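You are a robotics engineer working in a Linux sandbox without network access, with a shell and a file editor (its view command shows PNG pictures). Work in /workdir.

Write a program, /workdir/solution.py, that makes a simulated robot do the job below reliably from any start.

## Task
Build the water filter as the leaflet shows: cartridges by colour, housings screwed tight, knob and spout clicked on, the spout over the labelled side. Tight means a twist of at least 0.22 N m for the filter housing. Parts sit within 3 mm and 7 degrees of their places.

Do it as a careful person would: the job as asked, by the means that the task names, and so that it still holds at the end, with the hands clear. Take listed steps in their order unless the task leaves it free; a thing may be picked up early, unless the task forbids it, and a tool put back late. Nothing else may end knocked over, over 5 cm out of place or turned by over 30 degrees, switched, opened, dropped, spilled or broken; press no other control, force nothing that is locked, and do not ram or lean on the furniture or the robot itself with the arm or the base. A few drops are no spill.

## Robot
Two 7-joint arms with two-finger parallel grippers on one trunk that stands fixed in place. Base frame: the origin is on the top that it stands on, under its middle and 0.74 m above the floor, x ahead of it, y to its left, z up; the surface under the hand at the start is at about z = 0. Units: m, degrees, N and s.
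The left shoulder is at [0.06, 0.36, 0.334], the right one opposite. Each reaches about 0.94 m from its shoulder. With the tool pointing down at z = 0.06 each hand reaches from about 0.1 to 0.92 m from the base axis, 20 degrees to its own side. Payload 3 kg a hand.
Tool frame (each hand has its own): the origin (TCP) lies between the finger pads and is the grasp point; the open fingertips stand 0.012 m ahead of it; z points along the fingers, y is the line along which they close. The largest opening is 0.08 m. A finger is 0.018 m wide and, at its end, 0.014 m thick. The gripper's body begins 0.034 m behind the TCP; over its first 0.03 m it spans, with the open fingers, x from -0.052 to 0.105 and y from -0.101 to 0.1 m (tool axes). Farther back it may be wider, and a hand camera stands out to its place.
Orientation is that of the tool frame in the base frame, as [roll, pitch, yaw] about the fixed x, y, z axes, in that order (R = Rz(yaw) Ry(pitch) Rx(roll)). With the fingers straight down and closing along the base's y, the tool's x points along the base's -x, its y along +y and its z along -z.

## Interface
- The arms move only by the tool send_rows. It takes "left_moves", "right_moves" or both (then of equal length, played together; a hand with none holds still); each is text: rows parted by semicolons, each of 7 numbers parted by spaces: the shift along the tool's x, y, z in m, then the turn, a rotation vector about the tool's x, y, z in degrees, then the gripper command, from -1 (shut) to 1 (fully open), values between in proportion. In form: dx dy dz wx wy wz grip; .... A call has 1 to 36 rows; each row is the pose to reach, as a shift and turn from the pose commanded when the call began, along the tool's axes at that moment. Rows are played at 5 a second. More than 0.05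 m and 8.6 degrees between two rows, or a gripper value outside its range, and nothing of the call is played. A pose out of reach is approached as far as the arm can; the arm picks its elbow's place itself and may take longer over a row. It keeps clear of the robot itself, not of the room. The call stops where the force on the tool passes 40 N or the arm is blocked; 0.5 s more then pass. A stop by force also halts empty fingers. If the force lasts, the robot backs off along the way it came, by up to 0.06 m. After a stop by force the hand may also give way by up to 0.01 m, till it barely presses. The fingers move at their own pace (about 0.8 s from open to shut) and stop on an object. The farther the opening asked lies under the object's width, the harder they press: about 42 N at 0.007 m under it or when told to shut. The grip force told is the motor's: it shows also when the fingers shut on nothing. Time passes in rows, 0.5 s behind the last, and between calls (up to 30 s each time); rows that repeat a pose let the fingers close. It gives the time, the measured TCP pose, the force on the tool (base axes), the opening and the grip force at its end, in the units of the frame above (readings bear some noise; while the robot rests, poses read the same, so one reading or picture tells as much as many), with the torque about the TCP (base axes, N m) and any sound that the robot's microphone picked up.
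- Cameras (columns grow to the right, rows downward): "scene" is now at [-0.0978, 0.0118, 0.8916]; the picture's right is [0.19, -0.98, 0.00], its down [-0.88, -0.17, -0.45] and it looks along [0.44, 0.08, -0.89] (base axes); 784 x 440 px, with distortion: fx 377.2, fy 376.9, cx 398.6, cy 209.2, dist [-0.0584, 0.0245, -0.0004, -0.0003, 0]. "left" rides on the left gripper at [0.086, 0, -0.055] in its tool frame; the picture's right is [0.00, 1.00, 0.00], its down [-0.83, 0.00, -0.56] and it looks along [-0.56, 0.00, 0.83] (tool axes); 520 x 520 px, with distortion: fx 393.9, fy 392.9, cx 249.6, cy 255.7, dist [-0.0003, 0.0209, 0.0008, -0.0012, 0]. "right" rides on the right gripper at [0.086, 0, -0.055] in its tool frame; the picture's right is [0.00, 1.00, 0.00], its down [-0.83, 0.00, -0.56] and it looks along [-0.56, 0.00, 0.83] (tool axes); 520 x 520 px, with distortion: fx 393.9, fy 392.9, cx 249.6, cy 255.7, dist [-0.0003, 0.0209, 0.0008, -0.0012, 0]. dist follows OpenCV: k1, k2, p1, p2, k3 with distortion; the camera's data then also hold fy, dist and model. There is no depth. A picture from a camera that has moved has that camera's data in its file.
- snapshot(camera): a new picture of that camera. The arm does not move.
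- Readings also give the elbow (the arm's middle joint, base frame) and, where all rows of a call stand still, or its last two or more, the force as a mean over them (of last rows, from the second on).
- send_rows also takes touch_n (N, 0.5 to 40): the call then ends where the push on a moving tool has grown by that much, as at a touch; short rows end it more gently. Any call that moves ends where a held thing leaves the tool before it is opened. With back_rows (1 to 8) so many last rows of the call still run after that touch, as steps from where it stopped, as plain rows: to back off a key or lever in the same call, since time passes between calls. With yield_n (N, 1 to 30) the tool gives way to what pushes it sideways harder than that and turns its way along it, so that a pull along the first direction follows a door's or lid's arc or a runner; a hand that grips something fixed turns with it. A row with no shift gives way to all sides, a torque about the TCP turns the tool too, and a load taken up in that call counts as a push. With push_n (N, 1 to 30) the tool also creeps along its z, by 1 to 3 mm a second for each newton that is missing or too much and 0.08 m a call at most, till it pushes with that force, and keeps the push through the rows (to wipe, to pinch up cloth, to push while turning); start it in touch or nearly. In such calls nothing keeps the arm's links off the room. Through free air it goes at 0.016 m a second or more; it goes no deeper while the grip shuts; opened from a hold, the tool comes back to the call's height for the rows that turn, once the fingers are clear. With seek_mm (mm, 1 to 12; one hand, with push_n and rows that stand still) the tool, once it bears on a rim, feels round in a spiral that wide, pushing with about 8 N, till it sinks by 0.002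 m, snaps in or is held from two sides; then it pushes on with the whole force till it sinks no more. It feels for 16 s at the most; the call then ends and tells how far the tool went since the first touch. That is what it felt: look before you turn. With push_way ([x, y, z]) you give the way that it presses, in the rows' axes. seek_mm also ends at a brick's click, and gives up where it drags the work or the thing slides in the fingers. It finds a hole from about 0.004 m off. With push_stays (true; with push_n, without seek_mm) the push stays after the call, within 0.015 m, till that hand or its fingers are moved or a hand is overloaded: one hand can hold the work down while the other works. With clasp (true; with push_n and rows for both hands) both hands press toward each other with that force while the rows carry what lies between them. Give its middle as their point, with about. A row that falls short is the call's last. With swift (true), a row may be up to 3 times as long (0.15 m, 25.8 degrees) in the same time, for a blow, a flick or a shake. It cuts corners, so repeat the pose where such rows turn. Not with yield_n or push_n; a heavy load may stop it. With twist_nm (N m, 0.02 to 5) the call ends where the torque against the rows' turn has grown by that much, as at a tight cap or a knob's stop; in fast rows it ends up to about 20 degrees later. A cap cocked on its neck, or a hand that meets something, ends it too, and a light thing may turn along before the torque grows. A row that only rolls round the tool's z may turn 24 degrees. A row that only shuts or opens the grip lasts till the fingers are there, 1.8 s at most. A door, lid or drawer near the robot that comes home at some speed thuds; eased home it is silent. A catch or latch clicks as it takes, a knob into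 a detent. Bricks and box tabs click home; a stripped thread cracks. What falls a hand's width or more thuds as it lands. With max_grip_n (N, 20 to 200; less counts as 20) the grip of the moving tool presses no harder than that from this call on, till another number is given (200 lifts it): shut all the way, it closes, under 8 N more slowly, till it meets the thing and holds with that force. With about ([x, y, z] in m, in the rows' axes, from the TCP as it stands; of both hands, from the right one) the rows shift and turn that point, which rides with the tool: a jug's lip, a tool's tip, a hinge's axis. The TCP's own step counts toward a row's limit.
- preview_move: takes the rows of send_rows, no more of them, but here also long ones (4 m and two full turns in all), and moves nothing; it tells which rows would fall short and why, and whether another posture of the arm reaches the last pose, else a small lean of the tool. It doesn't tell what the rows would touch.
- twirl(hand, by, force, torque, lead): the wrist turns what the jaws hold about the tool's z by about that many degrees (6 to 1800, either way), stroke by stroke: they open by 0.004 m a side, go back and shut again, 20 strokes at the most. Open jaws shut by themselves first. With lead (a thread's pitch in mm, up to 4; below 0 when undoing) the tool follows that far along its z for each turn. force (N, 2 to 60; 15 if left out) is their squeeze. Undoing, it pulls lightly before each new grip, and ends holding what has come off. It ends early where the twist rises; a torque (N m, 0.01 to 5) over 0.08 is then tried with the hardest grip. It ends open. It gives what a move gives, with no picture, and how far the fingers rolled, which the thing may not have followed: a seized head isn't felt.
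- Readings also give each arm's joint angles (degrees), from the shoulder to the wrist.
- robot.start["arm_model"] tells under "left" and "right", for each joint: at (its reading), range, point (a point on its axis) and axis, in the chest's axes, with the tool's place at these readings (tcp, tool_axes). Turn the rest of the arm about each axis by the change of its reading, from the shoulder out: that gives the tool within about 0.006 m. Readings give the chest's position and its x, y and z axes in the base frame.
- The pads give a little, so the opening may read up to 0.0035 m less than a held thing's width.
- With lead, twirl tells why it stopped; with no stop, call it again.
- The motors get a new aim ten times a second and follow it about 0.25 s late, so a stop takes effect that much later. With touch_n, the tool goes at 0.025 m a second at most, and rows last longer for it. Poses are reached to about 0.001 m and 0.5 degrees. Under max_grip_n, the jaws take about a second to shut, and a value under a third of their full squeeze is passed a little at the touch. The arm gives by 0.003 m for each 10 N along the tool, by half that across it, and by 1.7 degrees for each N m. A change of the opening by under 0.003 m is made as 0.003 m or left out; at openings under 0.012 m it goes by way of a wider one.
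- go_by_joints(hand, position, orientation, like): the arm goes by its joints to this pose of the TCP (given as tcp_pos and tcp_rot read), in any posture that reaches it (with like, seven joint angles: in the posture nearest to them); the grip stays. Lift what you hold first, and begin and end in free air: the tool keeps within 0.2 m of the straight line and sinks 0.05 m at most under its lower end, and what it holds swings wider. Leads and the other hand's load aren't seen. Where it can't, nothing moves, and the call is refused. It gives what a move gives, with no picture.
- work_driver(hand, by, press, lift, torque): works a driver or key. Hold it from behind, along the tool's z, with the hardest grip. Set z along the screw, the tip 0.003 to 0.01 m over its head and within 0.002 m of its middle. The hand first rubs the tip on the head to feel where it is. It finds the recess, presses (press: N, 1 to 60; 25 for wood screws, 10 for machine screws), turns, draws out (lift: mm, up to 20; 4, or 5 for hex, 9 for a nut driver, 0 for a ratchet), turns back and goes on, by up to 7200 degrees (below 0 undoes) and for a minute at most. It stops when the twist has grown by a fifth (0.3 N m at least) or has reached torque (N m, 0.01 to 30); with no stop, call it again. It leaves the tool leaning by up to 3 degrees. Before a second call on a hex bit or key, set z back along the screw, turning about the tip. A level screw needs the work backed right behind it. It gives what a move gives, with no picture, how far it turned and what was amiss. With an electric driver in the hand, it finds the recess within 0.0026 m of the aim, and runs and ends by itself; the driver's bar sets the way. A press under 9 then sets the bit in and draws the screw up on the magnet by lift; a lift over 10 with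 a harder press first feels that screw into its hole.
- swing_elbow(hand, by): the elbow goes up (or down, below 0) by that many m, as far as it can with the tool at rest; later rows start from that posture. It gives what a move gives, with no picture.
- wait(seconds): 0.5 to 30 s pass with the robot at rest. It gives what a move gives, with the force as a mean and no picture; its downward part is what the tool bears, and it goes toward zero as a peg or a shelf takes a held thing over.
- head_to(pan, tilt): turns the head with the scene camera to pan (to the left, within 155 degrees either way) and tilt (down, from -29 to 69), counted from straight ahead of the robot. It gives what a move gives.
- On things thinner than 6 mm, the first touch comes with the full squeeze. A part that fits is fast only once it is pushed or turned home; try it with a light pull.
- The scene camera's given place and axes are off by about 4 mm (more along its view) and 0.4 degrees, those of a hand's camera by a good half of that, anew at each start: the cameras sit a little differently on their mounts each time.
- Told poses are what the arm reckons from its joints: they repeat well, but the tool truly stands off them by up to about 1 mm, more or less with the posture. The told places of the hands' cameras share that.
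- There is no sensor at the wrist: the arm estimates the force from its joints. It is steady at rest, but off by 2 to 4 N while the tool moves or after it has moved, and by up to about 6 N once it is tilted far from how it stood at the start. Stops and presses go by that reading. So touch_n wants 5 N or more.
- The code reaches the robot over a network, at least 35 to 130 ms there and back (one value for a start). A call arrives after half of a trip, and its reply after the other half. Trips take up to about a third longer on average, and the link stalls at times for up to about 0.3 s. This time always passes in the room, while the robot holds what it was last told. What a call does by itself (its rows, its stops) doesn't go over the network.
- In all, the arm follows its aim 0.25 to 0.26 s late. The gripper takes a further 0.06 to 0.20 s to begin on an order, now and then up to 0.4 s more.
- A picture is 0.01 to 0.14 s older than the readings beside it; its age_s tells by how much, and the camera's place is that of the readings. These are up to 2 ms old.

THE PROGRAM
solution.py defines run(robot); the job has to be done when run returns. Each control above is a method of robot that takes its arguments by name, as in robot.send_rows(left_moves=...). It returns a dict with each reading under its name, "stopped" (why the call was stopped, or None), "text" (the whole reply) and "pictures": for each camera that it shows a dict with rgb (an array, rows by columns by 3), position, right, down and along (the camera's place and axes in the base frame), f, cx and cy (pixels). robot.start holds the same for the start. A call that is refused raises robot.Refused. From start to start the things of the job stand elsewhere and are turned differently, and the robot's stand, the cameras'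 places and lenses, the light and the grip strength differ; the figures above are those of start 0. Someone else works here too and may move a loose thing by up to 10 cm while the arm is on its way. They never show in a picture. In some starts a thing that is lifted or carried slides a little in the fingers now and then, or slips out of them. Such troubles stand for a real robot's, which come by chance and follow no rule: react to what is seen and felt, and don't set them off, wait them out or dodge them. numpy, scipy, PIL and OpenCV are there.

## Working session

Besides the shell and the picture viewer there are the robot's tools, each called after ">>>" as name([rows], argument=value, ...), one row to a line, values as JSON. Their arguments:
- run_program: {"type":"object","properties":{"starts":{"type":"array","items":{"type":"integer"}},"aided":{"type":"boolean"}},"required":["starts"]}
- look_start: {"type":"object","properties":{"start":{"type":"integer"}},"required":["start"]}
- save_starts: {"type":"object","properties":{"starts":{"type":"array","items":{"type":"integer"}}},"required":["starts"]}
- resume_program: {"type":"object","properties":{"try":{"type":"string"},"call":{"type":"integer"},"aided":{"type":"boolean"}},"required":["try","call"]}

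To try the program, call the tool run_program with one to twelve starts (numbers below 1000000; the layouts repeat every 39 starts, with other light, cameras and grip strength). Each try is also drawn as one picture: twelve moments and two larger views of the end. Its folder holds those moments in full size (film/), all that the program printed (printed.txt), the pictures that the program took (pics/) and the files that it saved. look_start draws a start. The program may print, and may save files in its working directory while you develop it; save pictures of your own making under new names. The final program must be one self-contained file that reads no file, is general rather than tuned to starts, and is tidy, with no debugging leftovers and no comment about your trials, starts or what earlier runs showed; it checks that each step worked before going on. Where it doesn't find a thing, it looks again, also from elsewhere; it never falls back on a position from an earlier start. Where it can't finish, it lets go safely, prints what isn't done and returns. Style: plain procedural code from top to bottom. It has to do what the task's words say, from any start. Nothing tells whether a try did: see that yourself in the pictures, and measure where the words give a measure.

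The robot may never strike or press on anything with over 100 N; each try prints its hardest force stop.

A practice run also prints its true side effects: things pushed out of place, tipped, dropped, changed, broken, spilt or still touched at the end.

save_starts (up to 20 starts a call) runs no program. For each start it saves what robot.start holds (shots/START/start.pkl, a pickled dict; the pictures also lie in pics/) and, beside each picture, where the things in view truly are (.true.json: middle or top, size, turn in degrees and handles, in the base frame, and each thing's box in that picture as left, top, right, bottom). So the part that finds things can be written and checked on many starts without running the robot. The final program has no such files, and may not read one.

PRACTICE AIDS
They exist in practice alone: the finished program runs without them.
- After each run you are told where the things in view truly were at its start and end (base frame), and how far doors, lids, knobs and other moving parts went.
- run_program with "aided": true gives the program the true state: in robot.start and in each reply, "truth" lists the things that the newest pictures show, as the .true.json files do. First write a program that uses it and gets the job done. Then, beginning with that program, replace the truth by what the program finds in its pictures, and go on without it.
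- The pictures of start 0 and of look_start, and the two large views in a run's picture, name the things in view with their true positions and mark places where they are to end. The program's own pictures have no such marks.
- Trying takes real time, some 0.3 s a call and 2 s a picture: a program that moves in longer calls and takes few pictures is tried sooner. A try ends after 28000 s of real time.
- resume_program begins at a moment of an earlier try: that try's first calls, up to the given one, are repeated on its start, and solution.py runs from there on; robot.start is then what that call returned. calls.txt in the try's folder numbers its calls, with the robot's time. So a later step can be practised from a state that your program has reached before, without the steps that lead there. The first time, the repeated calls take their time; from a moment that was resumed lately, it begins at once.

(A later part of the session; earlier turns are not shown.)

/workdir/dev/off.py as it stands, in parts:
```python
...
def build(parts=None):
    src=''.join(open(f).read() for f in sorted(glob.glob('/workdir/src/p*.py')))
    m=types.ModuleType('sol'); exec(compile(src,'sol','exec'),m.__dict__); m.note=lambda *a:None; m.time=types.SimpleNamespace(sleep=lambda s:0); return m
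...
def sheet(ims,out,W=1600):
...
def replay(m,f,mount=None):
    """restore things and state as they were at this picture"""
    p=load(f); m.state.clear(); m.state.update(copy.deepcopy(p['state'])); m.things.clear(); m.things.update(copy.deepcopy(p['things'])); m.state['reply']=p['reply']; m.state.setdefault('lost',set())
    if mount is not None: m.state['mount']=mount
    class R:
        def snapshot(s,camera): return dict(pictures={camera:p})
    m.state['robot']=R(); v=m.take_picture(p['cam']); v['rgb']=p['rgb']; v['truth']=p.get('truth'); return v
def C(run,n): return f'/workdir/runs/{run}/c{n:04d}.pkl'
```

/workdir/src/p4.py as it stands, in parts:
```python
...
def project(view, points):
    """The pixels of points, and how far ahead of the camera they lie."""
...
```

>>> run_program(starts=[0,1,2,3,4,5,7,8,10,14,24,26], aided=true)

```text
start 0: the program ran to its end; ended at 243 s after 139 calls; force stops 0; side effects: none; picture: runs/025_start0/film.png
truly, at the start (base frame, m): filter base middle [0.235, 0.089, 0.032], turned -90.0 degrees; sealing ring middle [0.405, 0.164, 0.023], turned -92.0 degrees; sediment cartridge middle [0.229, 0.328, 0.056], turned 25.0 degrees; sealing ring middle [0.402, 0.077, 0.023], turned -92.0 degrees; carbon cartridge middle [0.504, 0.51, 0.056], turned -62.0 degrees; sealing ring middle [0.399, -0.01, 0.023], turned -92.0 degrees; mineral cartridge middle [0.318, 0.302, 0.056], turned -173.0 degrees; filter housing middle [0.206, -0.163, 0.028], turned -161.0 degrees; filter housing middle [0.224, -0.274, 0.028], turned -3.0 degrees; filter housing middle [0.386, -0.236, 0.028], turned 41.0 degrees; valve knob middle [0.333, 0.248, 0.01], turned 173.0 degrees; filter spout middle [0.405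, -0.108, 0.095], turned -2.0 degrees; filter leaflet middle [0.589, 0.115, 0.133], turned -89.0 degrees; ribbed parts board middle [0.401, 0.054, 0.016], turned -92.0 degrees
truly, at the end (base frame, m): filter base middle [0.235, 0.089, 0.032], turned -90.0 degrees; sealing ring middle [0.294, 0.046, 0.024], turned 1.0 degrees; sediment cartridge middle [0.234, 0.224, 0.093], turned -5.0 degrees; sealing ring middle [0.402, 0.077, 0.023], turned -92.0 degrees; carbon cartridge middle [0.504, 0.51, 0.056], turned -62.0 degrees; sealing ring middle [0.399, -0.01, 0.023], turned -92.0 degrees; mineral cartridge middle [0.317, 0.312, 0.056], turned -153.0 degrees; filter housing middle [0.206, -0.163, 0.028], turned -161.0 degrees; filter housing middle [0.224, -0.274, 0.028], turned -3.0 degrees; filter housing middle [0.373, -0.245, 0.028], turned 126.0 degrees; valve knob middle [0.332, 0.248, 0.01], turned 171.0 degrees; filter spout middle [0.199, -0.017, 0.123], turned -89.0 degrees
DROP 50 knob  [0.332 0.249 0.067] ([0.332, 0.248, 0.01], 0, 171.0)
DROP 75 spout over [ 0.236 -0.016  0.144] ([0.199, -0.017, 0.123], 3, -89.0)
Trouble the ring 1 left the fingers
DROP 117 beige cartridge over [0.236 0.223 0.166] ([0.234, 0.224, 0.093], 0, -5.0)
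DROP 137 housing 1  [ 0.385 -0.236  0.057] ([0.373, -0.245, 0.028], 90, 126.0)
calls 139 time 242.0 cpu 34

start 1: the program ran to its end; ended at 220 s after 129 calls; force stops 0; side effects: none; picture: runs/025_start1/film.png
truly, at the start (base frame, m): filter base middle [0.259, 0.166, 0.032], turned 60.0 degrees; sealing ring middle [0.479, 0.281, 0.023], turned -96.0 degrees; sediment cartridge middle [0.263, 0.5, 0.056], turned -56.0 degrees; sealing ring middle [0.469, 0.194, 0.023], turned -96.0 degrees; carbon cartridge middle [0.383, 0.573, 0.056], turned -84.0 degrees; sealing ring middle [0.46, 0.108, 0.023], turned -96.0 degrees; mineral cartridge middle [0.285, 0.42, 0.056], turned 175.0 degrees; filter housing middle [0.195, -0.162, 0.028], turned 27.0 degrees; filter housing middle [0.325, -0.353, 0.028], turned 88.0 degrees; filter housing middle [0.454, -0.152, 0.028], turned 96.0 degrees; valve knob middle [0.408, 0.452, 0.01], turned 0.0 degrees; filter spout middle [0.459, 0.009, 0.095], turned -6.0 degrees; filter leaflet middle [0.659, 0.163, 0.133], turned -94.0 degrees; ribbed parts board middle [0.467, 0.171, 0.016], turned -96.0 degrees
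truly, at the end (base frame, m): filter base middle [0.259, 0.166, 0.032], turned 60.0 degrees; sealing ring middle [0.234, 0.122, 0.04], turned 132.0 degrees; sediment cartridge middle [0.262, 0.501, 0.056], turned -55.0 degrees; sealing ring middle [0.469, 0.194, 0.023], turned -96.0 degrees; carbon cartridge middle [0.383, 0.573, 0.056], turned -84.0 degrees; sealing ring middle [0.46, 0.108, 0.023], turned -96.0 degrees; mineral cartridge middle [0.285, 0.42, 0.056], turned 175.0 degrees; filter housing middle [0.181, -0.169, 0.028], turned -44.0 degrees; filter housing middle [0.325, -0.353, 0.028], turned 88.0 degrees; filter housing middle [0.454, -0.152, 0.028], turned 96.0 degrees; valve knob middle [0.452, 0.383, 0.01], turned -29.0 degrees; filter spout middle [0.459, 0.009, 0.095], turned -7.0 degrees; milk pan middle [0.44, -0.66, 0.189], turned -170.0 degrees
Trouble the knob is not where it was
DROP 64 spout  [0.463 0.046 0.057] ([0.459, 0.009, 0.095], 3, -7.0)
DROP 87 ring 1 over [0.231 0.125 0.139] ([0.234, 0.122, 0.04], 0, 132.0)
DROP 107 beige cartridge  [0.262 0.502 0.184] ([0.262, 0.501, 0.056], 0, -55.0)
DROP 127 housing 3  [ 0.193 -0.162  0.066] ([0.181, -0.169, 0.028], 90, -44.0)
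calls 129 time 218.6 cpu 34

start 2: the program ran to its end; ended at 194 s after 114 calls; force stops 0; side effects: none; picture: runs/025_start2/film.png
truly, at the start (base frame, m): filter base middle [0.277, -0.278, 0.032], turned 88.0 degrees; sealing ring middle [0.379, 0.209, 0.023], turned -86.0 degrees; sediment cartridge middle [0.26, 0.275, 0.056], turned 2.0 degrees; sealing ring middle [0.385, 0.122, 0.023], turned -86.0 degrees; carbon cartridge middle [0.275, 0.476, 0.056], turned 22.0 degrees; sealing ring middle [0.391, 0.036, 0.023], turned -86.0 degrees; mineral cartridge middle [0.427, 0.331, 0.056], turned -6.0 degrees; filter housing middle [0.408, -0.207, 0.065], turned -23.0 degrees; filter housing middle [0.41, -0.371, 0.028], turned -83.0 degrees; filter housing middle [0.562, -0.274, 0.028], turned -139.0 degrees; valve knob middle [0.491, 0.264, 0.01], turned -127.0 degrees; filter spout middle [0.408, -0.061, 0.095], turned 4.0 degrees; filter leaflet middle [0.664, 0.087, 0.133], turned -87.0 degrees; ribbed parts board middle [0.387, 0.099, 0.016], turned -86.0 degrees; milk pan middle [0.44, -0.76, 0.189], turned -170.0 degrees; rice canister middle [0.69, -0.74, 0.208], turned -90.0 degrees
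truly, at the end (base frame, m): filter base middle [0.277, -0.278, 0.032], turned 88.0 degrees; sealing ring middle [0.379, 0.209, 0.023], turned -86.0 degrees; sediment cartridge middle [0.309, 0.364, 0.019], turned -28.0 degrees; sealing ring middle [0.275, -0.326, 0.049], turned 139.0 degrees; carbon cartridge middle [0.275, 0.476, 0.056], turned 22.0 degrees; sealing ring middle [0.391, 0.036, 0.023], turned -86.0 degrees; mineral cartridge middle [0.427, 0.331, 0.056], turned -6.0 degrees; filter housing middle [0.408, -0.207, 0.065], turned -23.0 degrees; filter housing middle [0.41, -0.371, 0.028], turned -83.0 degrees; filter housing middle [0.562, -0.274, 0.028], turned -139.0 degrees; valve knob middle [0.49, 0.263, 0.01], turned -128.0 degrees; filter spout middle [0.408, -0.061, 0.095], turned 4.0 degrees
DROP 44 knob  [0.491 0.263 0.101] ([0.49, 0.263, 0.01], 0, -128.0)
DROP 72 ring 1 over [ 0.276 -0.328  0.155] ([0.275, -0.326, 0.049], 21, 139.0)
DROP 92 beige cartridge  [0.259 0.274 0.2  ] ([0.309, 0.364, 0.019], 90, -28.0)
DROP 112 housing 3  [ 0.409 -0.206  0.19 ] ([0.408, -0.207, 0.065], 0, -23.0)
calls 114 time 192.9 cpu 30

start 3: the program ran to its end; ended at 225 s after 126 calls; force stops 0; side effects: none; picture: runs/025_start3/film.png
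truly, at the start (base frame, m): filter base middle [0.237, 0.048, 0.032], turned -68.0 degrees; sealing ring middle [0.469, 0.202, 0.023], turned -88.0 degrees; sediment cartridge middle [0.209, 0.295, 0.056], turned 176.0 degrees; sealing ring middle [0.473, 0.115, 0.023], turned -88.0 degrees; carbon cartridge middle [0.338, 0.438, 0.056], turned -149.0 degrees; sealing ring middle [0.476, 0.028, 0.023], turned -88.0 degrees; mineral cartridge middle [0.397, 0.327, 0.056], turned -157.0 degrees; filter housing middle [0.245, -0.288, 0.028], turned 99.0 degrees; filter housing middle [0.424, -0.365, 0.028], turned -123.0 degrees; filter housing middle [0.506, -0.221, 0.028], turned -23.0 degrees; valve knob middle [0.443, 0.394, 0.01], turned 73.0 degrees; filter spout middle [0.49, -0.069, 0.095], turned 2.0 degrees; filter leaflet middle [0.664, 0.079, 0.133], turned -90.0 degrees; ribbed parts board middle [0.474, 0.092, 0.016], turned -88.0 degrees
truly, at the end (base frame, m): filter base middle [0.237, 0.048, 0.032], turned -68.0 degrees; sealing ring middle [0.213, 0.095, 0.051], turned -52.0 degrees; sediment cartridge middle [0.209, 0.294, 0.056], turned 175.0 degrees; sealing ring middle [0.473, 0.115, 0.023], turned -88.0 degrees; carbon cartridge middle [0.338, 0.438, 0.056], turned -149.0 degrees; sealing ring middle [0.476, 0.028, 0.023], turned -88.0 degrees; mineral cartridge middle [0.397, 0.327, 0.056], turned -157.0 degrees; filter housing middle [0.245, -0.288, 0.028], turned 99.0 degrees; filter housing middle [0.389, -0.315, 0.028], turned 149.0 degrees; filter housing middle [0.506, -0.221, 0.028], turned -23.0 degrees; valve knob middle [0.443, 0.394, 0.01], turned 73.0 degrees; filter spout middle [0.49, -0.069, 0.095], turned 2.0 degrees
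DROP 50 knob  [0.443 0.393 0.11 ] ([0.443, 0.394, 0.01], 0, 73.0)
Trouble the spout is not where it was
DROP 82 ring 1 over [0.212 0.096 0.147] ([0.213, 0.095, 0.051], 24, -52.0)
DROP 104 beige cartridge  [0.209 0.293 0.133] ([0.209, 0.294, 0.056], 0, 175.0)
DROP 124 housing 1  [ 0.422 -0.364  0.089] ([0.389, -0.315, 0.028], 90, 149.0)
calls 126 time 223.7 cpu 34

start 4: the program ran to its end; ended at 231 s after 131 calls; force stops 0; side effects: none; picture: runs/025_start4/film.png
truly, at the start (base frame, m): filter base middle [0.297, -0.097, 0.032], turned 95.0 degrees; sealing ring middle [0.475, 0.078, 0.023], turned -99.0 degrees; sediment cartridge middle [0.202, 0.229, 0.056], turned -81.0 degrees; sealing ring middle [0.461, -0.007, 0.023], turned -99.0 degrees; carbon cartridge middle [0.238, 0.37, 0.056], turned 96.0 degrees; sealing ring middle [0.447, -0.093, 0.023], turned -99.0 degrees; mineral cartridge middle [0.259, 0.19, 0.056], turned -87.0 degrees; filter housing middle [0.274, -0.319, 0.028], turned 106.0 degrees; filter housing middle [0.415, -0.467, 0.028], turned 150.0 degrees; filter housing middle [0.517, -0.296, 0.028], turned 103.0 degrees; valve knob middle [0.509, 0.159, 0.01], turned -27.0 degrees; filter spout middle [0.441, -0.192, 0.095], turned -9.0 degrees; filter leaflet middle [0.647, 0.009, 0.133], turned -88.0 degrees; ribbed parts board middle [0.457, -0.03, 0.016], turned -99.0 degrees
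truly, at the end (base frame, m): filter base middle [0.297, -0.097, 0.032], turned 95.0 degrees; sealing ring middle [0.475, 0.074, 0.023], turned -100.0 degrees; sediment cartridge middle [0.202, 0.229, 0.056], turned -81.0 degrees; sealing ring middle [0.46, -0.011, 0.023], turned -100.0 degrees; carbon cartridge middle [0.238, 0.37, 0.056], turned 96.0 degrees; sealing ring middle [0.303, -0.153, 0.051], turned -50.0 degrees; mineral cartridge middle [0.259, 0.19, 0.056], turned -87.0 degrees; filter housing middle [0.274, -0.319, 0.028], turned 106.0 degrees; filter housing middle [0.419, -0.461, 0.028], turned 60.0 degrees; filter housing middle [0.517, -0.296, 0.028], turned 103.0 degrees; valve knob middle [0.509, 0.161, 0.01], turned -27.0 degrees; filter spout middle [0.438, -0.195, 0.095], turned -9.0 degrees
DROP 50 knob  [0.507 0.16  0.141] ([0.509, 0.161, 0.01], 0, -27.0)
DROP 72 spout  [ 0.446 -0.153  0.071] ([0.442, -0.192, 0.095], 3, -9.0)
DROP 95 ring 1 over [ 0.3   -0.151  0.154] ([0.303, -0.153, 0.051], 25, -50.0)
Trouble the fingers met something over the beige cartridge
DROP 129 housing 3  [ 0.414 -0.467  0.162] ([0.419, -0.461, 0.028], 90, 60.0)
calls 131 time 230.4 cpu 31

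start 5: the program ran to its end; ended at 211 s after 120 calls; force stops 1, the hardest at 45 N; side effects: none; picture: runs/025_start5/film.png
truly, at the start (base frame, m): filter base middle [0.172, -0.047, 0.032], turned -83.0 degrees; sealing ring middle [0.36, 0.095, 0.023], turned -90.0 degrees; sediment cartridge middle [0.174, 0.265, 0.056], turned -122.0 degrees; sealing ring middle [0.36, 0.008, 0.023], turned -90.0 degrees; carbon cartridge middle [0.402, 0.325, 0.056], turned -77.0 degrees; sealing ring middle [0.36, -0.079, 0.023], turned -90.0 degrees; mineral cartridge middle [0.333, 0.203, 0.056], turned -37.0 degrees; filter housing middle [0.282, -0.27, 0.028], turned 59.0 degrees; filter housing middle [0.214, -0.424, 0.028], turned -158.0 degrees; filter housing middle [0.378, -0.352, 0.028], turned -105.0 degrees; valve knob middle [0.424, 0.169, 0.01], turned 136.0 degrees; filter spout middle [0.37, -0.177, 0.095], turned 0.0 degrees; filter leaflet middle [0.568, -0.047, 0.133], turned -90.0 degrees; ribbed parts board middle [0.36, -0.015, 0.016], turned -90.0 degrees
truly, at the end (base frame, m): filter base middle [0.172, -0.047, 0.032], turned -83.0 degrees; sealing ring middle [0.162, 0.001, 0.051], turned -173.0 degrees; sediment cartridge middle [0.174, 0.265, 0.056], turned -122.0 degrees; sealing ring middle [0.36, 0.008, 0.023], turned -90.0 degrees; carbon cartridge middle [0.401, 0.324, 0.056], turned -77.0 degrees; sealing ring middle [0.36, -0.079, 0.023], turned -90.0 degrees; mineral cartridge middle [0.333, 0.203, 0.056], turned -37.0 degrees; filter housing middle [0.282, -0.27, 0.028], turned 59.0 degrees; filter housing middle [0.214, -0.424, 0.028], turned -158.0 degrees; filter housing middle [0.378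, -0.352, 0.028], turned -105.0 degrees; valve knob middle [0.425, 0.168, 0.01], turned 136.0 degrees; filter spout middle [0.377, -0.176, 0.095], turned 9.0 degrees; ribbed parts board middle [0.36, -0.015, 0.016], turned -90.0 degrees; filter leaflet middle [0.568, -0.047, 0.133], turned -90.0 degrees
DROP 46 knob  [0.424 0.168 0.124] ([0.425, 0.168, 0.01], 0, 136.0)
DROP 68 spout  [ 0.369 -0.142  0.11 ] ([0.373, -0.177, 0.095], 3, 4.0)
DROP 88 ring 1 over [0.165 0.002 0.217] ([0.162, 0.001, 0.051], 25, -173.0)
DROP 109 black cartridge  [0.401 0.322 0.203] ([0.401, 0.324, 0.056], 0, -77.0)
Trouble the hand met something on its way
calls 120 time 211.2 cpu 33

start 7: the program ran to its end; ended at 245 s after 142 calls; force stops 0; side effects: none; picture: runs/025_start7/film.png
truly, at the start (base frame, m): filter base middle [0.208, 0.05, 0.032], turned -102.0 degrees; sealing ring middle [0.371, 0.185, 0.023], turned -94.0 degrees; sediment cartridge middle [0.251, 0.381, 0.056], turned -48.0 degrees; sealing ring middle [0.365, 0.098, 0.023], turned -94.0 degrees; carbon cartridge middle [0.335, 0.323, 0.056], turned -98.0 degrees; sealing ring middle [0.358, 0.012, 0.023], turned -94.0 degrees; mineral cartridge middle [0.227, 0.29, 0.056], turned -83.0 degrees; filter housing middle [0.205, -0.265, 0.028], turned -107.0 degrees; filter housing middle [0.31, -0.31, 0.028], turned 90.0 degrees; filter housing middle [0.552, -0.239, 0.028], turned -53.0 degrees; valve knob middle [0.399, 0.296, 0.01], turned -176.0 degrees; filter spout middle [0.36, -0.087, 0.095], turned -4.0 degrees; filter leaflet middle [0.574, 0.148, 0.133], turned -77.0 degrees; ribbed parts board middle [0.363, 0.075, 0.016], turned -94.0 degrees
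truly, at the end (base frame, m): filter base middle [0.208, 0.05, 0.032], turned -102.0 degrees; sealing ring middle [0.218, 0.098, 0.048], turned -132.0 degrees; sediment cartridge middle [0.249, 0.384, 0.056], turned -52.0 degrees; sealing ring middle [0.365, 0.098, 0.023], turned -94.0 degrees; carbon cartridge middle [0.335, 0.323, 0.056], turned -98.0 degrees; sealing ring middle [0.358, 0.012, 0.023], turned -94.0 degrees; mineral cartridge middle [0.227, 0.29, 0.056], turned -83.0 degrees; filter housing middle [0.205, -0.265, 0.028], turned -107.0 degrees; filter housing middle [0.31, -0.31, 0.028], turned 90.0 degrees; filter housing middle [0.551, -0.235, 0.028], turned -142.0 degrees; valve knob middle [0.398, 0.296, 0.01], turned -176.0 degrees; filter spout middle [0.122, -0.057, 0.029], turned -153.0 degrees
DROP 53 knob  [0.397 0.296 0.022] ([0.398, 0.296, 0.01], 0, -176.0)
DROP 75 spout over [ 0.184 -0.052  0.215] ([0.122, -0.057, 0.029], 108, -153.0)
DROP 98 ring 1 over [0.219 0.098 0.127] ([0.218, 0.098, 0.048], 19, -132.0)
DROP 120 beige cartridge  [0.25  0.382 0.069] ([0.249, 0.384, 0.056], 0, -52.0)
DROP 140 housing 2  [ 0.552 -0.239  0.135] ([0.551, -0.235, 0.028], 90, -142.0)
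calls 142 time 244.1 cpu 31

start 8: the program ran to its end; ended at 216 s after 126 calls; force stops 0; side effects: none; picture: runs/025_start8/film.png
truly, at the start (base frame, m): filter base middle [0.251, 0.091, 0.032], turned 49.0 degrees; sealing ring middle [0.481, 0.206, 0.023], turned -92.0 degrees; sediment cartridge middle [0.362, 0.308, 0.056], turned 48.0 degrees; sealing ring middle [0.478, 0.119, 0.023], turned -92.0 degrees; carbon cartridge middle [0.474, 0.51, 0.056], turned 154.0 degrees; sealing ring middle [0.474, 0.032, 0.023], turned -92.0 degrees; mineral cartridge middle [0.255, 0.35, 0.056], turned -122.0 degrees; filter housing middle [0.356, -0.208, 0.028], turned -106.0 degrees; filter housing middle [0.122, -0.178, 0.028], turned -29.0 degrees; filter housing middle [0.494, -0.194, 0.028], turned -172.0 degrees; valve knob middle [0.433, 0.334, 0.01], turned -6.0 degrees; filter spout middle [0.481, -0.066, 0.095], turned -2.0 degrees; filter leaflet middle [0.661, 0.078, 0.133], turned -89.0 degrees; ribbed parts board middle [0.477, 0.096, 0.016], turned -92.0 degrees
truly, at the end (base frame, m): filter base middle [0.251, 0.091, 0.032], turned 49.0 degrees; sealing ring middle [0.481, 0.206, 0.023], turned -92.0 degrees; sediment cartridge middle [0.363, 0.307, 0.056], turned 48.0 degrees; sealing ring middle [0.478, 0.119, 0.023], turned -92.0 degrees; carbon cartridge middle [0.474, 0.51, 0.056], turned 154.0 degrees; sealing ring middle [0.217, 0.05, 0.05], turned -79.0 degrees; mineral cartridge middle [0.255, 0.35, 0.056], turned -122.0 degrees; filter housing middle [0.356, -0.208, 0.028], turned -106.0 degrees; filter housing middle [0.122, -0.178, 0.028], turned -29.0 degrees; filter housing middle [0.494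, -0.194, 0.028], turned -172.0 degrees; valve knob middle [0.509, 0.379, 0.01], turned -3.0 degrees; filter spout middle [0.481, -0.067, 0.095], turned -3.0 degrees
Trouble the knob is not where it was
DROP 61 spout  [ 0.483 -0.022  0.187] ([0.481, -0.066, 0.095], 3, -3.0)
DROP 84 ring 1 over [0.22  0.052 0.089] ([0.217, 0.05, 0.05], 23, -79.0)
DROP 104 beige cartridge  [0.362 0.307 0.149] ([0.363, 0.307, 0.056], 0, 48.0)
DROP 124 housing 1  [ 0.125 -0.176  0.105] ([0.122, -0.178, 0.028], 90, -29.0)
calls 126 time 214.9 cpu 33

start 10: the program ran to its end; ended at 218 s after 118 calls; force stops 0; side effects: none; picture: runs/025_start10/film.png
truly, at the start (base frame, m): filter base middle [0.322, -0.083, 0.032], turned -91.0 degrees; sealing ring middle [0.46, 0.045, 0.023], turned -90.0 degrees; sediment cartridge middle [0.475, 0.163, 0.056], turned 162.0 degrees; sealing ring middle [0.46, -0.042, 0.023], turned -90.0 degrees; carbon cartridge middle [0.507, 0.233, 0.056], turned 102.0 degrees; sealing ring middle [0.46, -0.129, 0.023], turned -90.0 degrees; mineral cartridge middle [0.308, 0.164, 0.056], turned -161.0 degrees; filter housing middle [0.365, -0.328, 0.028], turned 134.0 degrees; filter housing middle [0.422, -0.468, 0.028], turned 39.0 degrees; filter housing middle [0.492, -0.326, 0.028], turned 148.0 degrees; valve knob middle [0.371, 0.13, 0.01], turned -81.0 degrees; filter spout middle [0.47, -0.227, 0.095], turned 0.0 degrees; filter leaflet middle [0.664, -0.085, 0.133], turned -90.0 degrees; ribbed parts board middle [0.46, -0.065, 0.016], turned -90.0 degrees
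truly, at the end (base frame, m): filter base middle [0.322, -0.083, 0.032], turned -91.0 degrees; sealing ring middle [0.457, 0.046, 0.023], turned -94.0 degrees; sediment cartridge middle [0.475, 0.162, 0.056], turned 162.0 degrees; sealing ring middle [0.46, -0.041, 0.023], turned -90.0 degrees; carbon cartridge middle [0.507, 0.233, 0.056], turned 102.0 degrees; sealing ring middle [0.46, -0.128, 0.023], turned -90.0 degrees; mineral cartridge middle [0.308, 0.164, 0.056], turned -161.0 degrees; filter housing middle [0.384, -0.328, 0.028], turned 45.0 degrees; filter housing middle [0.422, -0.468, 0.028], turned 39.0 degrees; filter housing middle [0.492, -0.326, 0.028], turned 148.0 degrees; valve knob middle [0.371, 0.13, 0.01], turned -81.0 degrees; filter spout middle [0.266, -0.276, 0.008], turned -37.0 degrees
DROP 55 spout over [ 0.321 -0.189  0.081] ([0.266, -0.276, 0.008], 92, -37.0)
DROP 75 ring 1  [0.46  0.045 0.178] ([0.457, 0.046, 0.023], 0, -94.0)
DROP 95 beige cartridge  [0.474 0.161 0.125] ([0.475, 0.162, 0.056], 0, 162.0)
DROP 116 housing 2  [ 0.366 -0.329  0.052] ([0.384, -0.328, 0.028], 90, 45.0)
calls 118 time 216.4 cpu 34

start 14: the program ran to its end; ended at 239 s after 137 calls; force stops 0; side effects: none; picture: runs/025_start14/film.png
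truly, at the start (base frame, m): filter base middle [0.246, 0.11, 0.032], turned -46.0 degrees; sealing ring middle [0.491, 0.197, 0.023], turned -91.0 degrees; sediment cartridge middle [0.304, 0.4, 0.056], turned 152.0 degrees; sealing ring middle [0.49, 0.11, 0.023], turned -91.0 degrees; carbon cartridge middle [0.473, 0.444, 0.056], turned -135.0 degrees; sealing ring middle [0.489, 0.023, 0.023], turned -91.0 degrees; mineral cartridge middle [0.23, 0.335, 0.056], turned -47.0 degrees; filter housing middle [0.375, -0.182, 0.028], turned -119.0 degrees; filter housing middle [0.28, -0.349, 0.028], turned 14.0 degrees; filter housing middle [0.519, -0.264, 0.028], turned 70.0 degrees; valve knob middle [0.381, 0.312, 0.01], turned 159.0 degrees; filter spout middle [0.498, -0.075, 0.095], turned -1.0 degrees; filter leaflet middle [0.664, 0.081, 0.133], turned -93.0 degrees; ribbed parts board middle [0.49, 0.087, 0.016], turned -91.0 degrees
truly, at the end (base frame, m): filter base middle [0.246, 0.11, 0.032], turned -46.0 degrees; sealing ring middle [0.21, 0.145, 0.05], turned -46.0 degrees; sediment cartridge middle [0.307, 0.404, 0.056], turned 149.0 degrees; sealing ring middle [0.49, 0.11, 0.023], turned -91.0 degrees; carbon cartridge middle [0.473, 0.444, 0.056], turned -135.0 degrees; sealing ring middle [0.489, 0.023, 0.023], turned -91.0 degrees; mineral cartridge middle [0.23, 0.335, 0.056], turned -47.0 degrees; filter housing middle [0.355, -0.164, 0.028], turned -30.0 degrees; filter housing middle [0.28, -0.349, 0.028], turned 14.0 degrees; filter housing middle [0.519, -0.264, 0.028], turned 70.0 degrees; valve knob middle [0.358, 0.035, 0.051], turned 172.0 degrees; filter spout middle [0.286, 0.019, 0.123], turned -64.0 degrees
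DROP 50 knob over [ 0.35  -0.001  0.225] ([0.358, 0.035, 0.051], 89, 172.0)
DROP 75 spout over [0.319 0.033 0.15 ] ([0.286, 0.019, 0.123], 3, -64.0)
DROP 99 ring 1 over [0.209 0.146 0.073] ([0.21, 0.145, 0.05], 22, -46.0)
Trouble the beige cartridge left the fingers
DROP 135 housing 2  [ 0.373 -0.182  0.17 ] ([0.355, -0.164, 0.028], 90, -30.0)
calls 137 time 238.2 cpu 35

start 24: the program ran to its end; ended at 233 s after 137 calls; force stops 0; side effects: none; picture: runs/025_start24/film.png
truly, at the start (base frame, m): filter base middle [0.278, 0.077, 0.032], turned -101.0 degrees; sealing ring middle [0.45, 0.169, 0.023], turned -86.0 degrees; sediment cartridge middle [0.389, 0.404, 0.056], turned 174.0 degrees; sealing ring middle [0.456, 0.082, 0.023], turned -86.0 degrees; carbon cartridge middle [0.496, 0.516, 0.056], turned 23.0 degrees; sealing ring middle [0.462, -0.005, 0.023], turned -86.0 degrees; mineral cartridge middle [0.229, 0.302, 0.056], turned 71.0 degrees; filter housing middle [0.258, -0.223, 0.065], turned -74.0 degrees; filter housing middle [0.328, -0.371, 0.028], turned 111.0 degrees; filter housing middle [0.493, -0.265, 0.028], turned -55.0 degrees; valve knob middle [0.462, 0.261, 0.01], turned -107.0 degrees; filter spout middle [0.478, -0.102, 0.095], turned 4.0 degrees; ribbed parts board middle [0.458, 0.059, 0.016], turned -86.0 degrees; filter leaflet middle [0.647, 0.125, 0.133], turned -95.0 degrees
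truly, at the end (base frame, m): filter base middle [0.278, 0.077, 0.032], turned -101.0 degrees; sealing ring middle [0.45, 0.169, 0.023], turned -86.0 degrees; sediment cartridge middle [0.389, 0.404, 0.056], turned 174.0 degrees; sealing ring middle [0.288, 0.126, 0.04], turned -9.0 degrees; carbon cartridge middle [0.496, 0.516, 0.056], turned 23.0 degrees; sealing ring middle [0.462, -0.004, 0.023], turned -86.0 degrees; mineral cartridge middle [0.229, 0.302, 0.056], turned 71.0 degrees; filter housing middle [0.259, -0.222, 0.065], turned -73.0 degrees; filter housing middle [0.328, -0.371, 0.028], turned 111.0 degrees; filter housing middle [0.493, -0.265, 0.028], turned -55.0 degrees; valve knob middle [0.462, 0.262, 0.01], turned -108.0 degrees; filter spout middle [0.477, -0.101, 0.095], turned 2.0 degrees
DROP 50 knob  [0.462 0.262 0.163] ([0.462, 0.262, 0.01], 0, -108.0)
DROP 72 spout  [ 0.476 -0.063  0.176] ([0.477, -0.101, 0.095], 3, 2.0)
DROP 95 ring 1 over [0.286 0.126 0.116] ([0.288, 0.126, 0.04], 0, -9.0)
DROP 115 beige cartridge  [0.389 0.404 0.081] ([0.389, 0.404, 0.056], 0, 174.0)
DROP 135 housing 3  [ 0.259 -0.222  0.134] ([0.259, -0.222, 0.065], 0, -73.0)
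calls 137 time 232.2 cpu 33

start 26: the program ran to its end; ended at 232 s after 136 calls; force stops 0; side effects: none; picture: runs/025_start26/film.png
truly, at the start (base frame, m): filter base middle [0.242, 0.115, 0.032], turned -106.0 degrees; sealing ring middle [0.43, 0.287, 0.023], turned -87.0 degrees; sediment cartridge middle [0.321, 0.464, 0.056], turned 91.0 degrees; sealing ring middle [0.435, 0.2, 0.023], turned -87.0 degrees; carbon cartridge middle [0.259, 0.54, 0.056], turned 152.0 degrees; sealing ring middle [0.439, 0.113, 0.023], turned -87.0 degrees; mineral cartridge middle [0.225, 0.347, 0.056], turned -171.0 degrees; filter housing middle [0.094, -0.144, 0.028], turned -175.0 degrees; filter housing middle [0.274, -0.346, 0.028], turned 169.0 degrees; filter housing middle [0.416, -0.178, 0.028], turned 0.0 degrees; valve knob middle [0.398, 0.415, 0.01], turned 44.0 degrees; filter spout middle [0.454, 0.015, 0.095], turned 3.0 degrees; filter leaflet middle [0.612, 0.096, 0.133], turned -92.0 degrees; ribbed parts board middle [0.436, 0.177, 0.016], turned -87.0 degrees
truly, at the end (base frame, m): filter base middle [0.242, 0.115, 0.032], turned -106.0 degrees; sealing ring middle [0.257, 0.164, 0.04], turned -58.0 degrees; sediment cartridge middle [0.279, 0.245, 0.093], turned 60.0 degrees; sealing ring middle [0.435, 0.2, 0.023], turned -87.0 degrees; carbon cartridge middle [0.259, 0.54, 0.056], turned 152.0 degrees; sealing ring middle [0.439, 0.113, 0.023], turned -87.0 degrees; mineral cartridge middle [0.225, 0.347, 0.056], turned -171.0 degrees; filter housing middle [0.094, -0.144, 0.028], turned -175.0 degrees; filter housing middle [0.274, -0.346, 0.028], turned 169.0 degrees; filter housing middle [0.415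, -0.173, 0.028], turned 89.0 degrees; valve knob middle [0.398, 0.416, 0.01], turned 45.0 degrees; filter spout middle [0.455, 0.016, 0.095], turned 3.0 degrees; milk pan middle [0.39, -0.66, 0.189], turned -170.0 degrees; lid middle [0.64, -0.64, 0.283], turned -90.0 degrees
DROP 51 knob  [0.395 0.416 0.148] ([0.398, 0.416, 0.01], 0, 45.0)
DROP 73 spout  [0.452 0.054 0.093] ([0.455, 0.016, 0.095], 3, 3.0)
DROP 94 ring 1 over [0.254 0.164 0.217] ([0.257, 0.164, 0.04], 0, -58.0)
DROP 114 beige cartridge over [0.278 0.247 0.271] ([0.279, 0.245, 0.093], 0, 60.0)
DROP 134 housing 1  [ 0.414 -0.178  0.16 ] ([0.415, -0.173, 0.028], 90, 89.0)
calls 136 time 231.1 cpu 34
```

```bash
cd /workdir && for s in 3 4 5; do echo == $s; grep -B7 "PRINT Trouble" runs/025_start$s/log.txt | cut -c1-230; done; grep -h "fit spout\|hold spout" runs/025_*/log.txt | awk '{print $1,$3,$5,$6,$7,$8,$9,$11}' | tr '\n' ';' | cut -c1-5000
```

```text
== 3
43 t100 grip left knob z 0.0174 F [0.3, 0.3, 2.0] M [0.07, 0.01, -0.11] gap 0.0271 43.3
45 t102    >> send_rows ['heard: thud']
52 t112 PRINT DROP 50 knob  [0.443 0.393 0.11 ] ([0.443, 0.394, 0.01], 0, 73.0)
53 t115 SITE left spout cost 0.57 lean 0 [ 0.4881 -0.0313  0.0125] [ 45.   7.  -1. 106.  -2.  69. -43.] 0.0 0.0
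56 t120 fit board | 0.77 err[-1.6 -0.7 -16.0] yaw -87.7/-88.0 tilt 0.0/0
56 t120 fit spout | 0.46 err[-1.5 3.7 -1.8] yaw -88.5/2.0 tilt 3.0/3
59 t124 fit spout | 0.32 err[-1.4 2.7 -1.8] yaw -88.2/2.0 tilt 3.0/3
59 t124 PRINT Trouble the spout is not where it was
== 4
86 t163 SITE right ring 1 cost 0.25 lean 0 [ 0.3011 -0.1469  0.037 ] [ 38. -28.  -0. 164.  -0.  44. -42.] 0.0 0.0
97 t177 PRINT DROP 95 ring 1 over [ 0.3   -0.151  0.154] ([0.303, -0.153, 0.051], 25, -50.0)
98 t180 SITE right beige cartridge cost 2.22 lean 25 [0.2008 0.2293 0.    ] [  57.    9.   19.  129.  -28.   20. -140.] 0.0 0.0
102 t187 fit beige cartridge | 0.53 err[0.3 0.8 0.0] yaw 0.0/-81.0 tilt 0.0/0
105 t190 fit beige cartridge | 0.69 err[0.7 0.6 0.0] yaw 0.0/-81.0 tilt 0.0/0
107 t192    >> send_rows ["right hand out of reach, approached as far as the arm can: row 9 (row 9: the arm would meet the robot's body; short by 0.005 m and 0.0 degrees)"]
107 t194 down [0.5 0.2 12.5] z 0.1125 F [-1.3, 2.3, 3.4] M [-0.36, 0.02, 0.13] gap 0.0531 0.1
107 t194 PRINT Trouble the fingers met something over the beige cartridge
== 5
100 t180 down [-0.1 0.3 3.0] z 0.1000 F [-0.7, 0.7, 1.9] M [-0.03, -0.11, 0.19] gap 0.053 0.1
102 t182 grip right black cartridge z 0.0972 F [-0.6, 1.2, 0.2] M [-0.08, -0.07, -0.03] gap 0.0347 42.2
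104 t184    >> send_rows ['heard: thud']
111 t195 PRINT DROP 109 black cartridge  [0.401 0.322 0.203] ([0.401, 0.324, 0.056], 0, -77.0)
112 t199 SITE right housing 2 cost 0.39 lean -59 [ 0.248  -0.3269  0.0285] [ 32. -23.   4. 154. -11.  76. -19.] 0.0 0.0
115 t203 fit housing 2 | 0.81 err[-0.6 -0.3 0.5] yaw 59.5/59.0 tilt 90.0/90 | 0.57 err[-1.1 -1.3 0.5] yaw -120.7/59.0 tilt 90.0/90
117 t204    >> send_rows ['stopped in row 11 (right hand): the force on the tool passed its limit at 45 N (the readings are from after the stop); the commanded pose is now the measured one']
117 t207 PRINT Trouble the hand met something on its way
8 fit | 0.54 err[3.7 1.5 -1.8] -92.1/-2.0;32 fit | 0.58 err[1.3 -0.3 -1.8] -92.4/-2.0;56 fit | 0.56 err[0.6 1.2 -1.8] -91.9/-2.0;59 fit | 0.42 err[-0.4 2.1 -1.8] -93.4/-2.0;8 fit | 0.59 err[0.2 7.5 -1.8] -95.3/-6.0;31 fit | 0.64 err[-0.6 3.0 -1.8] -95.1/-6.0;47 fit | 0.54 err[0.2 1.2 -1.8] -96.0/-6.0;50 fit | 0.49 err[1.0 1.4 -1.8] -95.4/-6.0;8 fit | 0.57 err[1.6 1.9 -1.8] -90.2/0.0;32 fit | 0.58 err[-1.2 0.1 -1.8] -90.2/0.0;36 fit | 0.59 err[-0.8 -1.0 -1.8] -90.0/0.0;39 fit | 0.50 err[-0.0 -0.9 -1.8] -89.8/0.0;8 fit | 0.50 err[6.5 -1.2 -1.8] -90.2/-1.0;32 fit | 0.73 err[-1.2 -2.4 -1.8] -90.9/-1.0;56 fit | 0.49 err[1.8 0.7 -1.8] -90.7/-1.0;59 fit | 0.50 err[1.8 1.2 -1.8] -90.9/-1.0;8 fit | 0.57 err[-1.8 -0.1 -1.8] -86.2/4.0;26 fit | 0.45 err[-9.5 1.6 -1.8] -85.8/4.0;50 fit | 0.58 err[0.9 -0.1 -1.8] -86.5/4.0;8 fit | 0.55 err[0.9 -0.6 -1.8] -86.4/4.0;32 fit | 0.59 err[0.3 0.4 -1.8] -85.4/4.0;56 fit | 0.43 err[1.3 6.2 -1.8] -85.9/4.0;59 fit | 0.39 err[0.9 3.7 -1.8] -85.7/4.0;8 fit | 0.62 err[-0.3 6.3 -1.8] -86.6/3.0;33 fit | 0.63 err[-2.0 2.7 -1.8] -86.6/3.0;57 fit | 0.54 err[-0.1 1.4 -1.8] -86.8/3.0;60 fit | 0.54 err[-0.8 1.9 -1.8] -87.5/3.0;8 fit |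 0.71 err[-1.9 -2.1 -1.8] -87.3/2.0;32 fit | 0.68 err[-0.2 0.5 -1.8] -87.4/2.0;56 fit | 0.46 err[-1.5 3.7 -1.8] -88.5/2.0;59 fit | 0.32 err[-1.4 2.7 -1.8] -88.2/2.0;8 fit | 0.55 err[3.9 3.1 -1.8] -99.0/-9.0;32 fit | 0.59 err[0.1 0.8 -1.8] -99.1/-9.0;56 fit | 0.49 err[-1.5 1.2 -1.8] -101.2/-9.0;59 fit | 0.52 err[-1.6 1.7 -1.8] -101.3/-9.0;8 fit | 0.48 err[-2.8 0.7 -1.8] -90.4/0.0;28 fit | 0.52 err[-1.1 -0.9 -1.8] -90.0/0.0;52 fit | 0.51 err[-1.3 -0.0 -1.8] -90.9/0.0;55 fit | 0.56 err[-1.5 -0.1 -1.8] -90.1/0.0;8 fit | 0.49 err[-0.4 -1.1 -1.8] -94.2/-4.0;35 fit | 0.56 err[-1.6 0.1 -1.8] -94.1/-4.0;59 fit | 0.45 err[-0.0 1.5 -1.8] -93.9/-4.0;62 fit | 0.49 err[-0.5 1.7 -1.8] -94.9/-4.0;8 fit | 0.52 err[1.4 2.0 -1.8] -92.3/-2.0;32 fit | 0.64 err[-0.5 0.7 -1.8] -91.1/-2.0;45 fit | 0.44 err[0.2 6.4 -1.8] -92.3/-2.0;48 fit | 0.39 err[1.2 5.8 -1.8] -92.6/-2.0;
```

```bash
cd /workdir && grep -A12 "SITE.*spout" runs/022_start47/log.txt | cut -c1-220 | tail -32; python3 - <<'EOF'
import sys; sys.path.insert(0,'dev')
from off import *
m=build(); ims=[]
for run,n,c in (('025_start7',75,[0.122,-0.057,0.029]),('025_start10',55,[0.266,-0.276,0.008]),('025_start14',50,[0.358,0.035,0.051]),('025_start14',75,[0.286,0.019,0.1])):
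    for i in range(3):
        v=replay(m,C(run,n+i)); u=m.project(v,np.array([c]))[0].astype(int); im=cv2.copyMakeBorder(v['rgb'][:,:,::-1],200,200,200,200,0)
        x=im[max(u[1]+120,0):u[1]+280,max(u[0]+120,0):u[0]+280]
        if x.size: ims.append(cv2.resize(x,None,fx=2,fy=2,interpolation=cv2.INTER_CUBIC))
sheet(ims,'/tmp/s.png',1920)
EOF
```

```text
458 t764 SITE left spout cost 0.61 lean 0 [ 0.4809 -0.0286  0.0125] [ 45.   6.  -1. 108.  -2.  69. -47.] 0.0 0.0
460 t766 fit board | 0.72 err[-0.8 0.3 -16.0] yaw -92.2/-92.0 tilt 0.0/0
460 t766 fit spout | 0.51 err[0.4 -0.4 -1.8] yaw -90.1/-2.0 tilt 3.0/3
463 t770 fit spout | 0.41 err[-0.8 -0.1 -1.8] yaw -91.5/-2.0 tilt 3.0/3
465 t774 down [0.2 0.2 2.8] z 0.1530 F [-0.6, -0.1, 0.1] M [-0.08, 0.04, 0.17] gap 0.0281 0.0
467 t776 grip left spout z 0.1500 F [0.3, 1.2, -1.4] M [0.07, 0.0, 0.02] gap 0.0093 37.8
470 t782 SITE left spout cost 0.37 lean 0 [0.3167 0.1693 0.042 ] [ 39. -43.  -2. 154.  -2.  69.  -2.] 0.0 0.0
472 t784 hold spout 0.46 0.61 err[3.8 -4.7 -14.1] yaw -40.2/50.0 tilt 2.2/0 change [-8.2 -0.6 10.9  0.1  2.   0.1]
472 t784 fit base | 0.93 err[-0.2 -1.6 -32.0] yaw 49.8/50.0 tilt 0.0/0
475 t788 hold spout 0.55 0.53 err[4.4 -4.8 -12.4] yaw -40.7/50.0 tilt 0.5/2 change [-0.2 -0.4 -2.   0.1  0.5  0.4]
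475 t788 fit base | 0.88 err[0.2 -1.7 -32.0] yaw 49.8/50.0 tilt 0.0/0
477 t790 over spout true offset [-4.0 3.1 46.5] tilt 3 yaw 50.0
478 t792 touch left -5.1 z 0.1855 F [-0.3, -1.7, -1.6] M [0.19, 0.04, 0.1] gap 0.0093 38.1
479 t792    >> send_rows ['heard: snap']
479 t794 push left 22.0 z 0.1770 F [1.2, -3.3, 21.8] M [0.09, -0.07, 0.24] gap 0.0093 38.1
483 t800 fitted spout true offset [1.0 -0.9 -0.5] tilt 0 yaw 50.0
```

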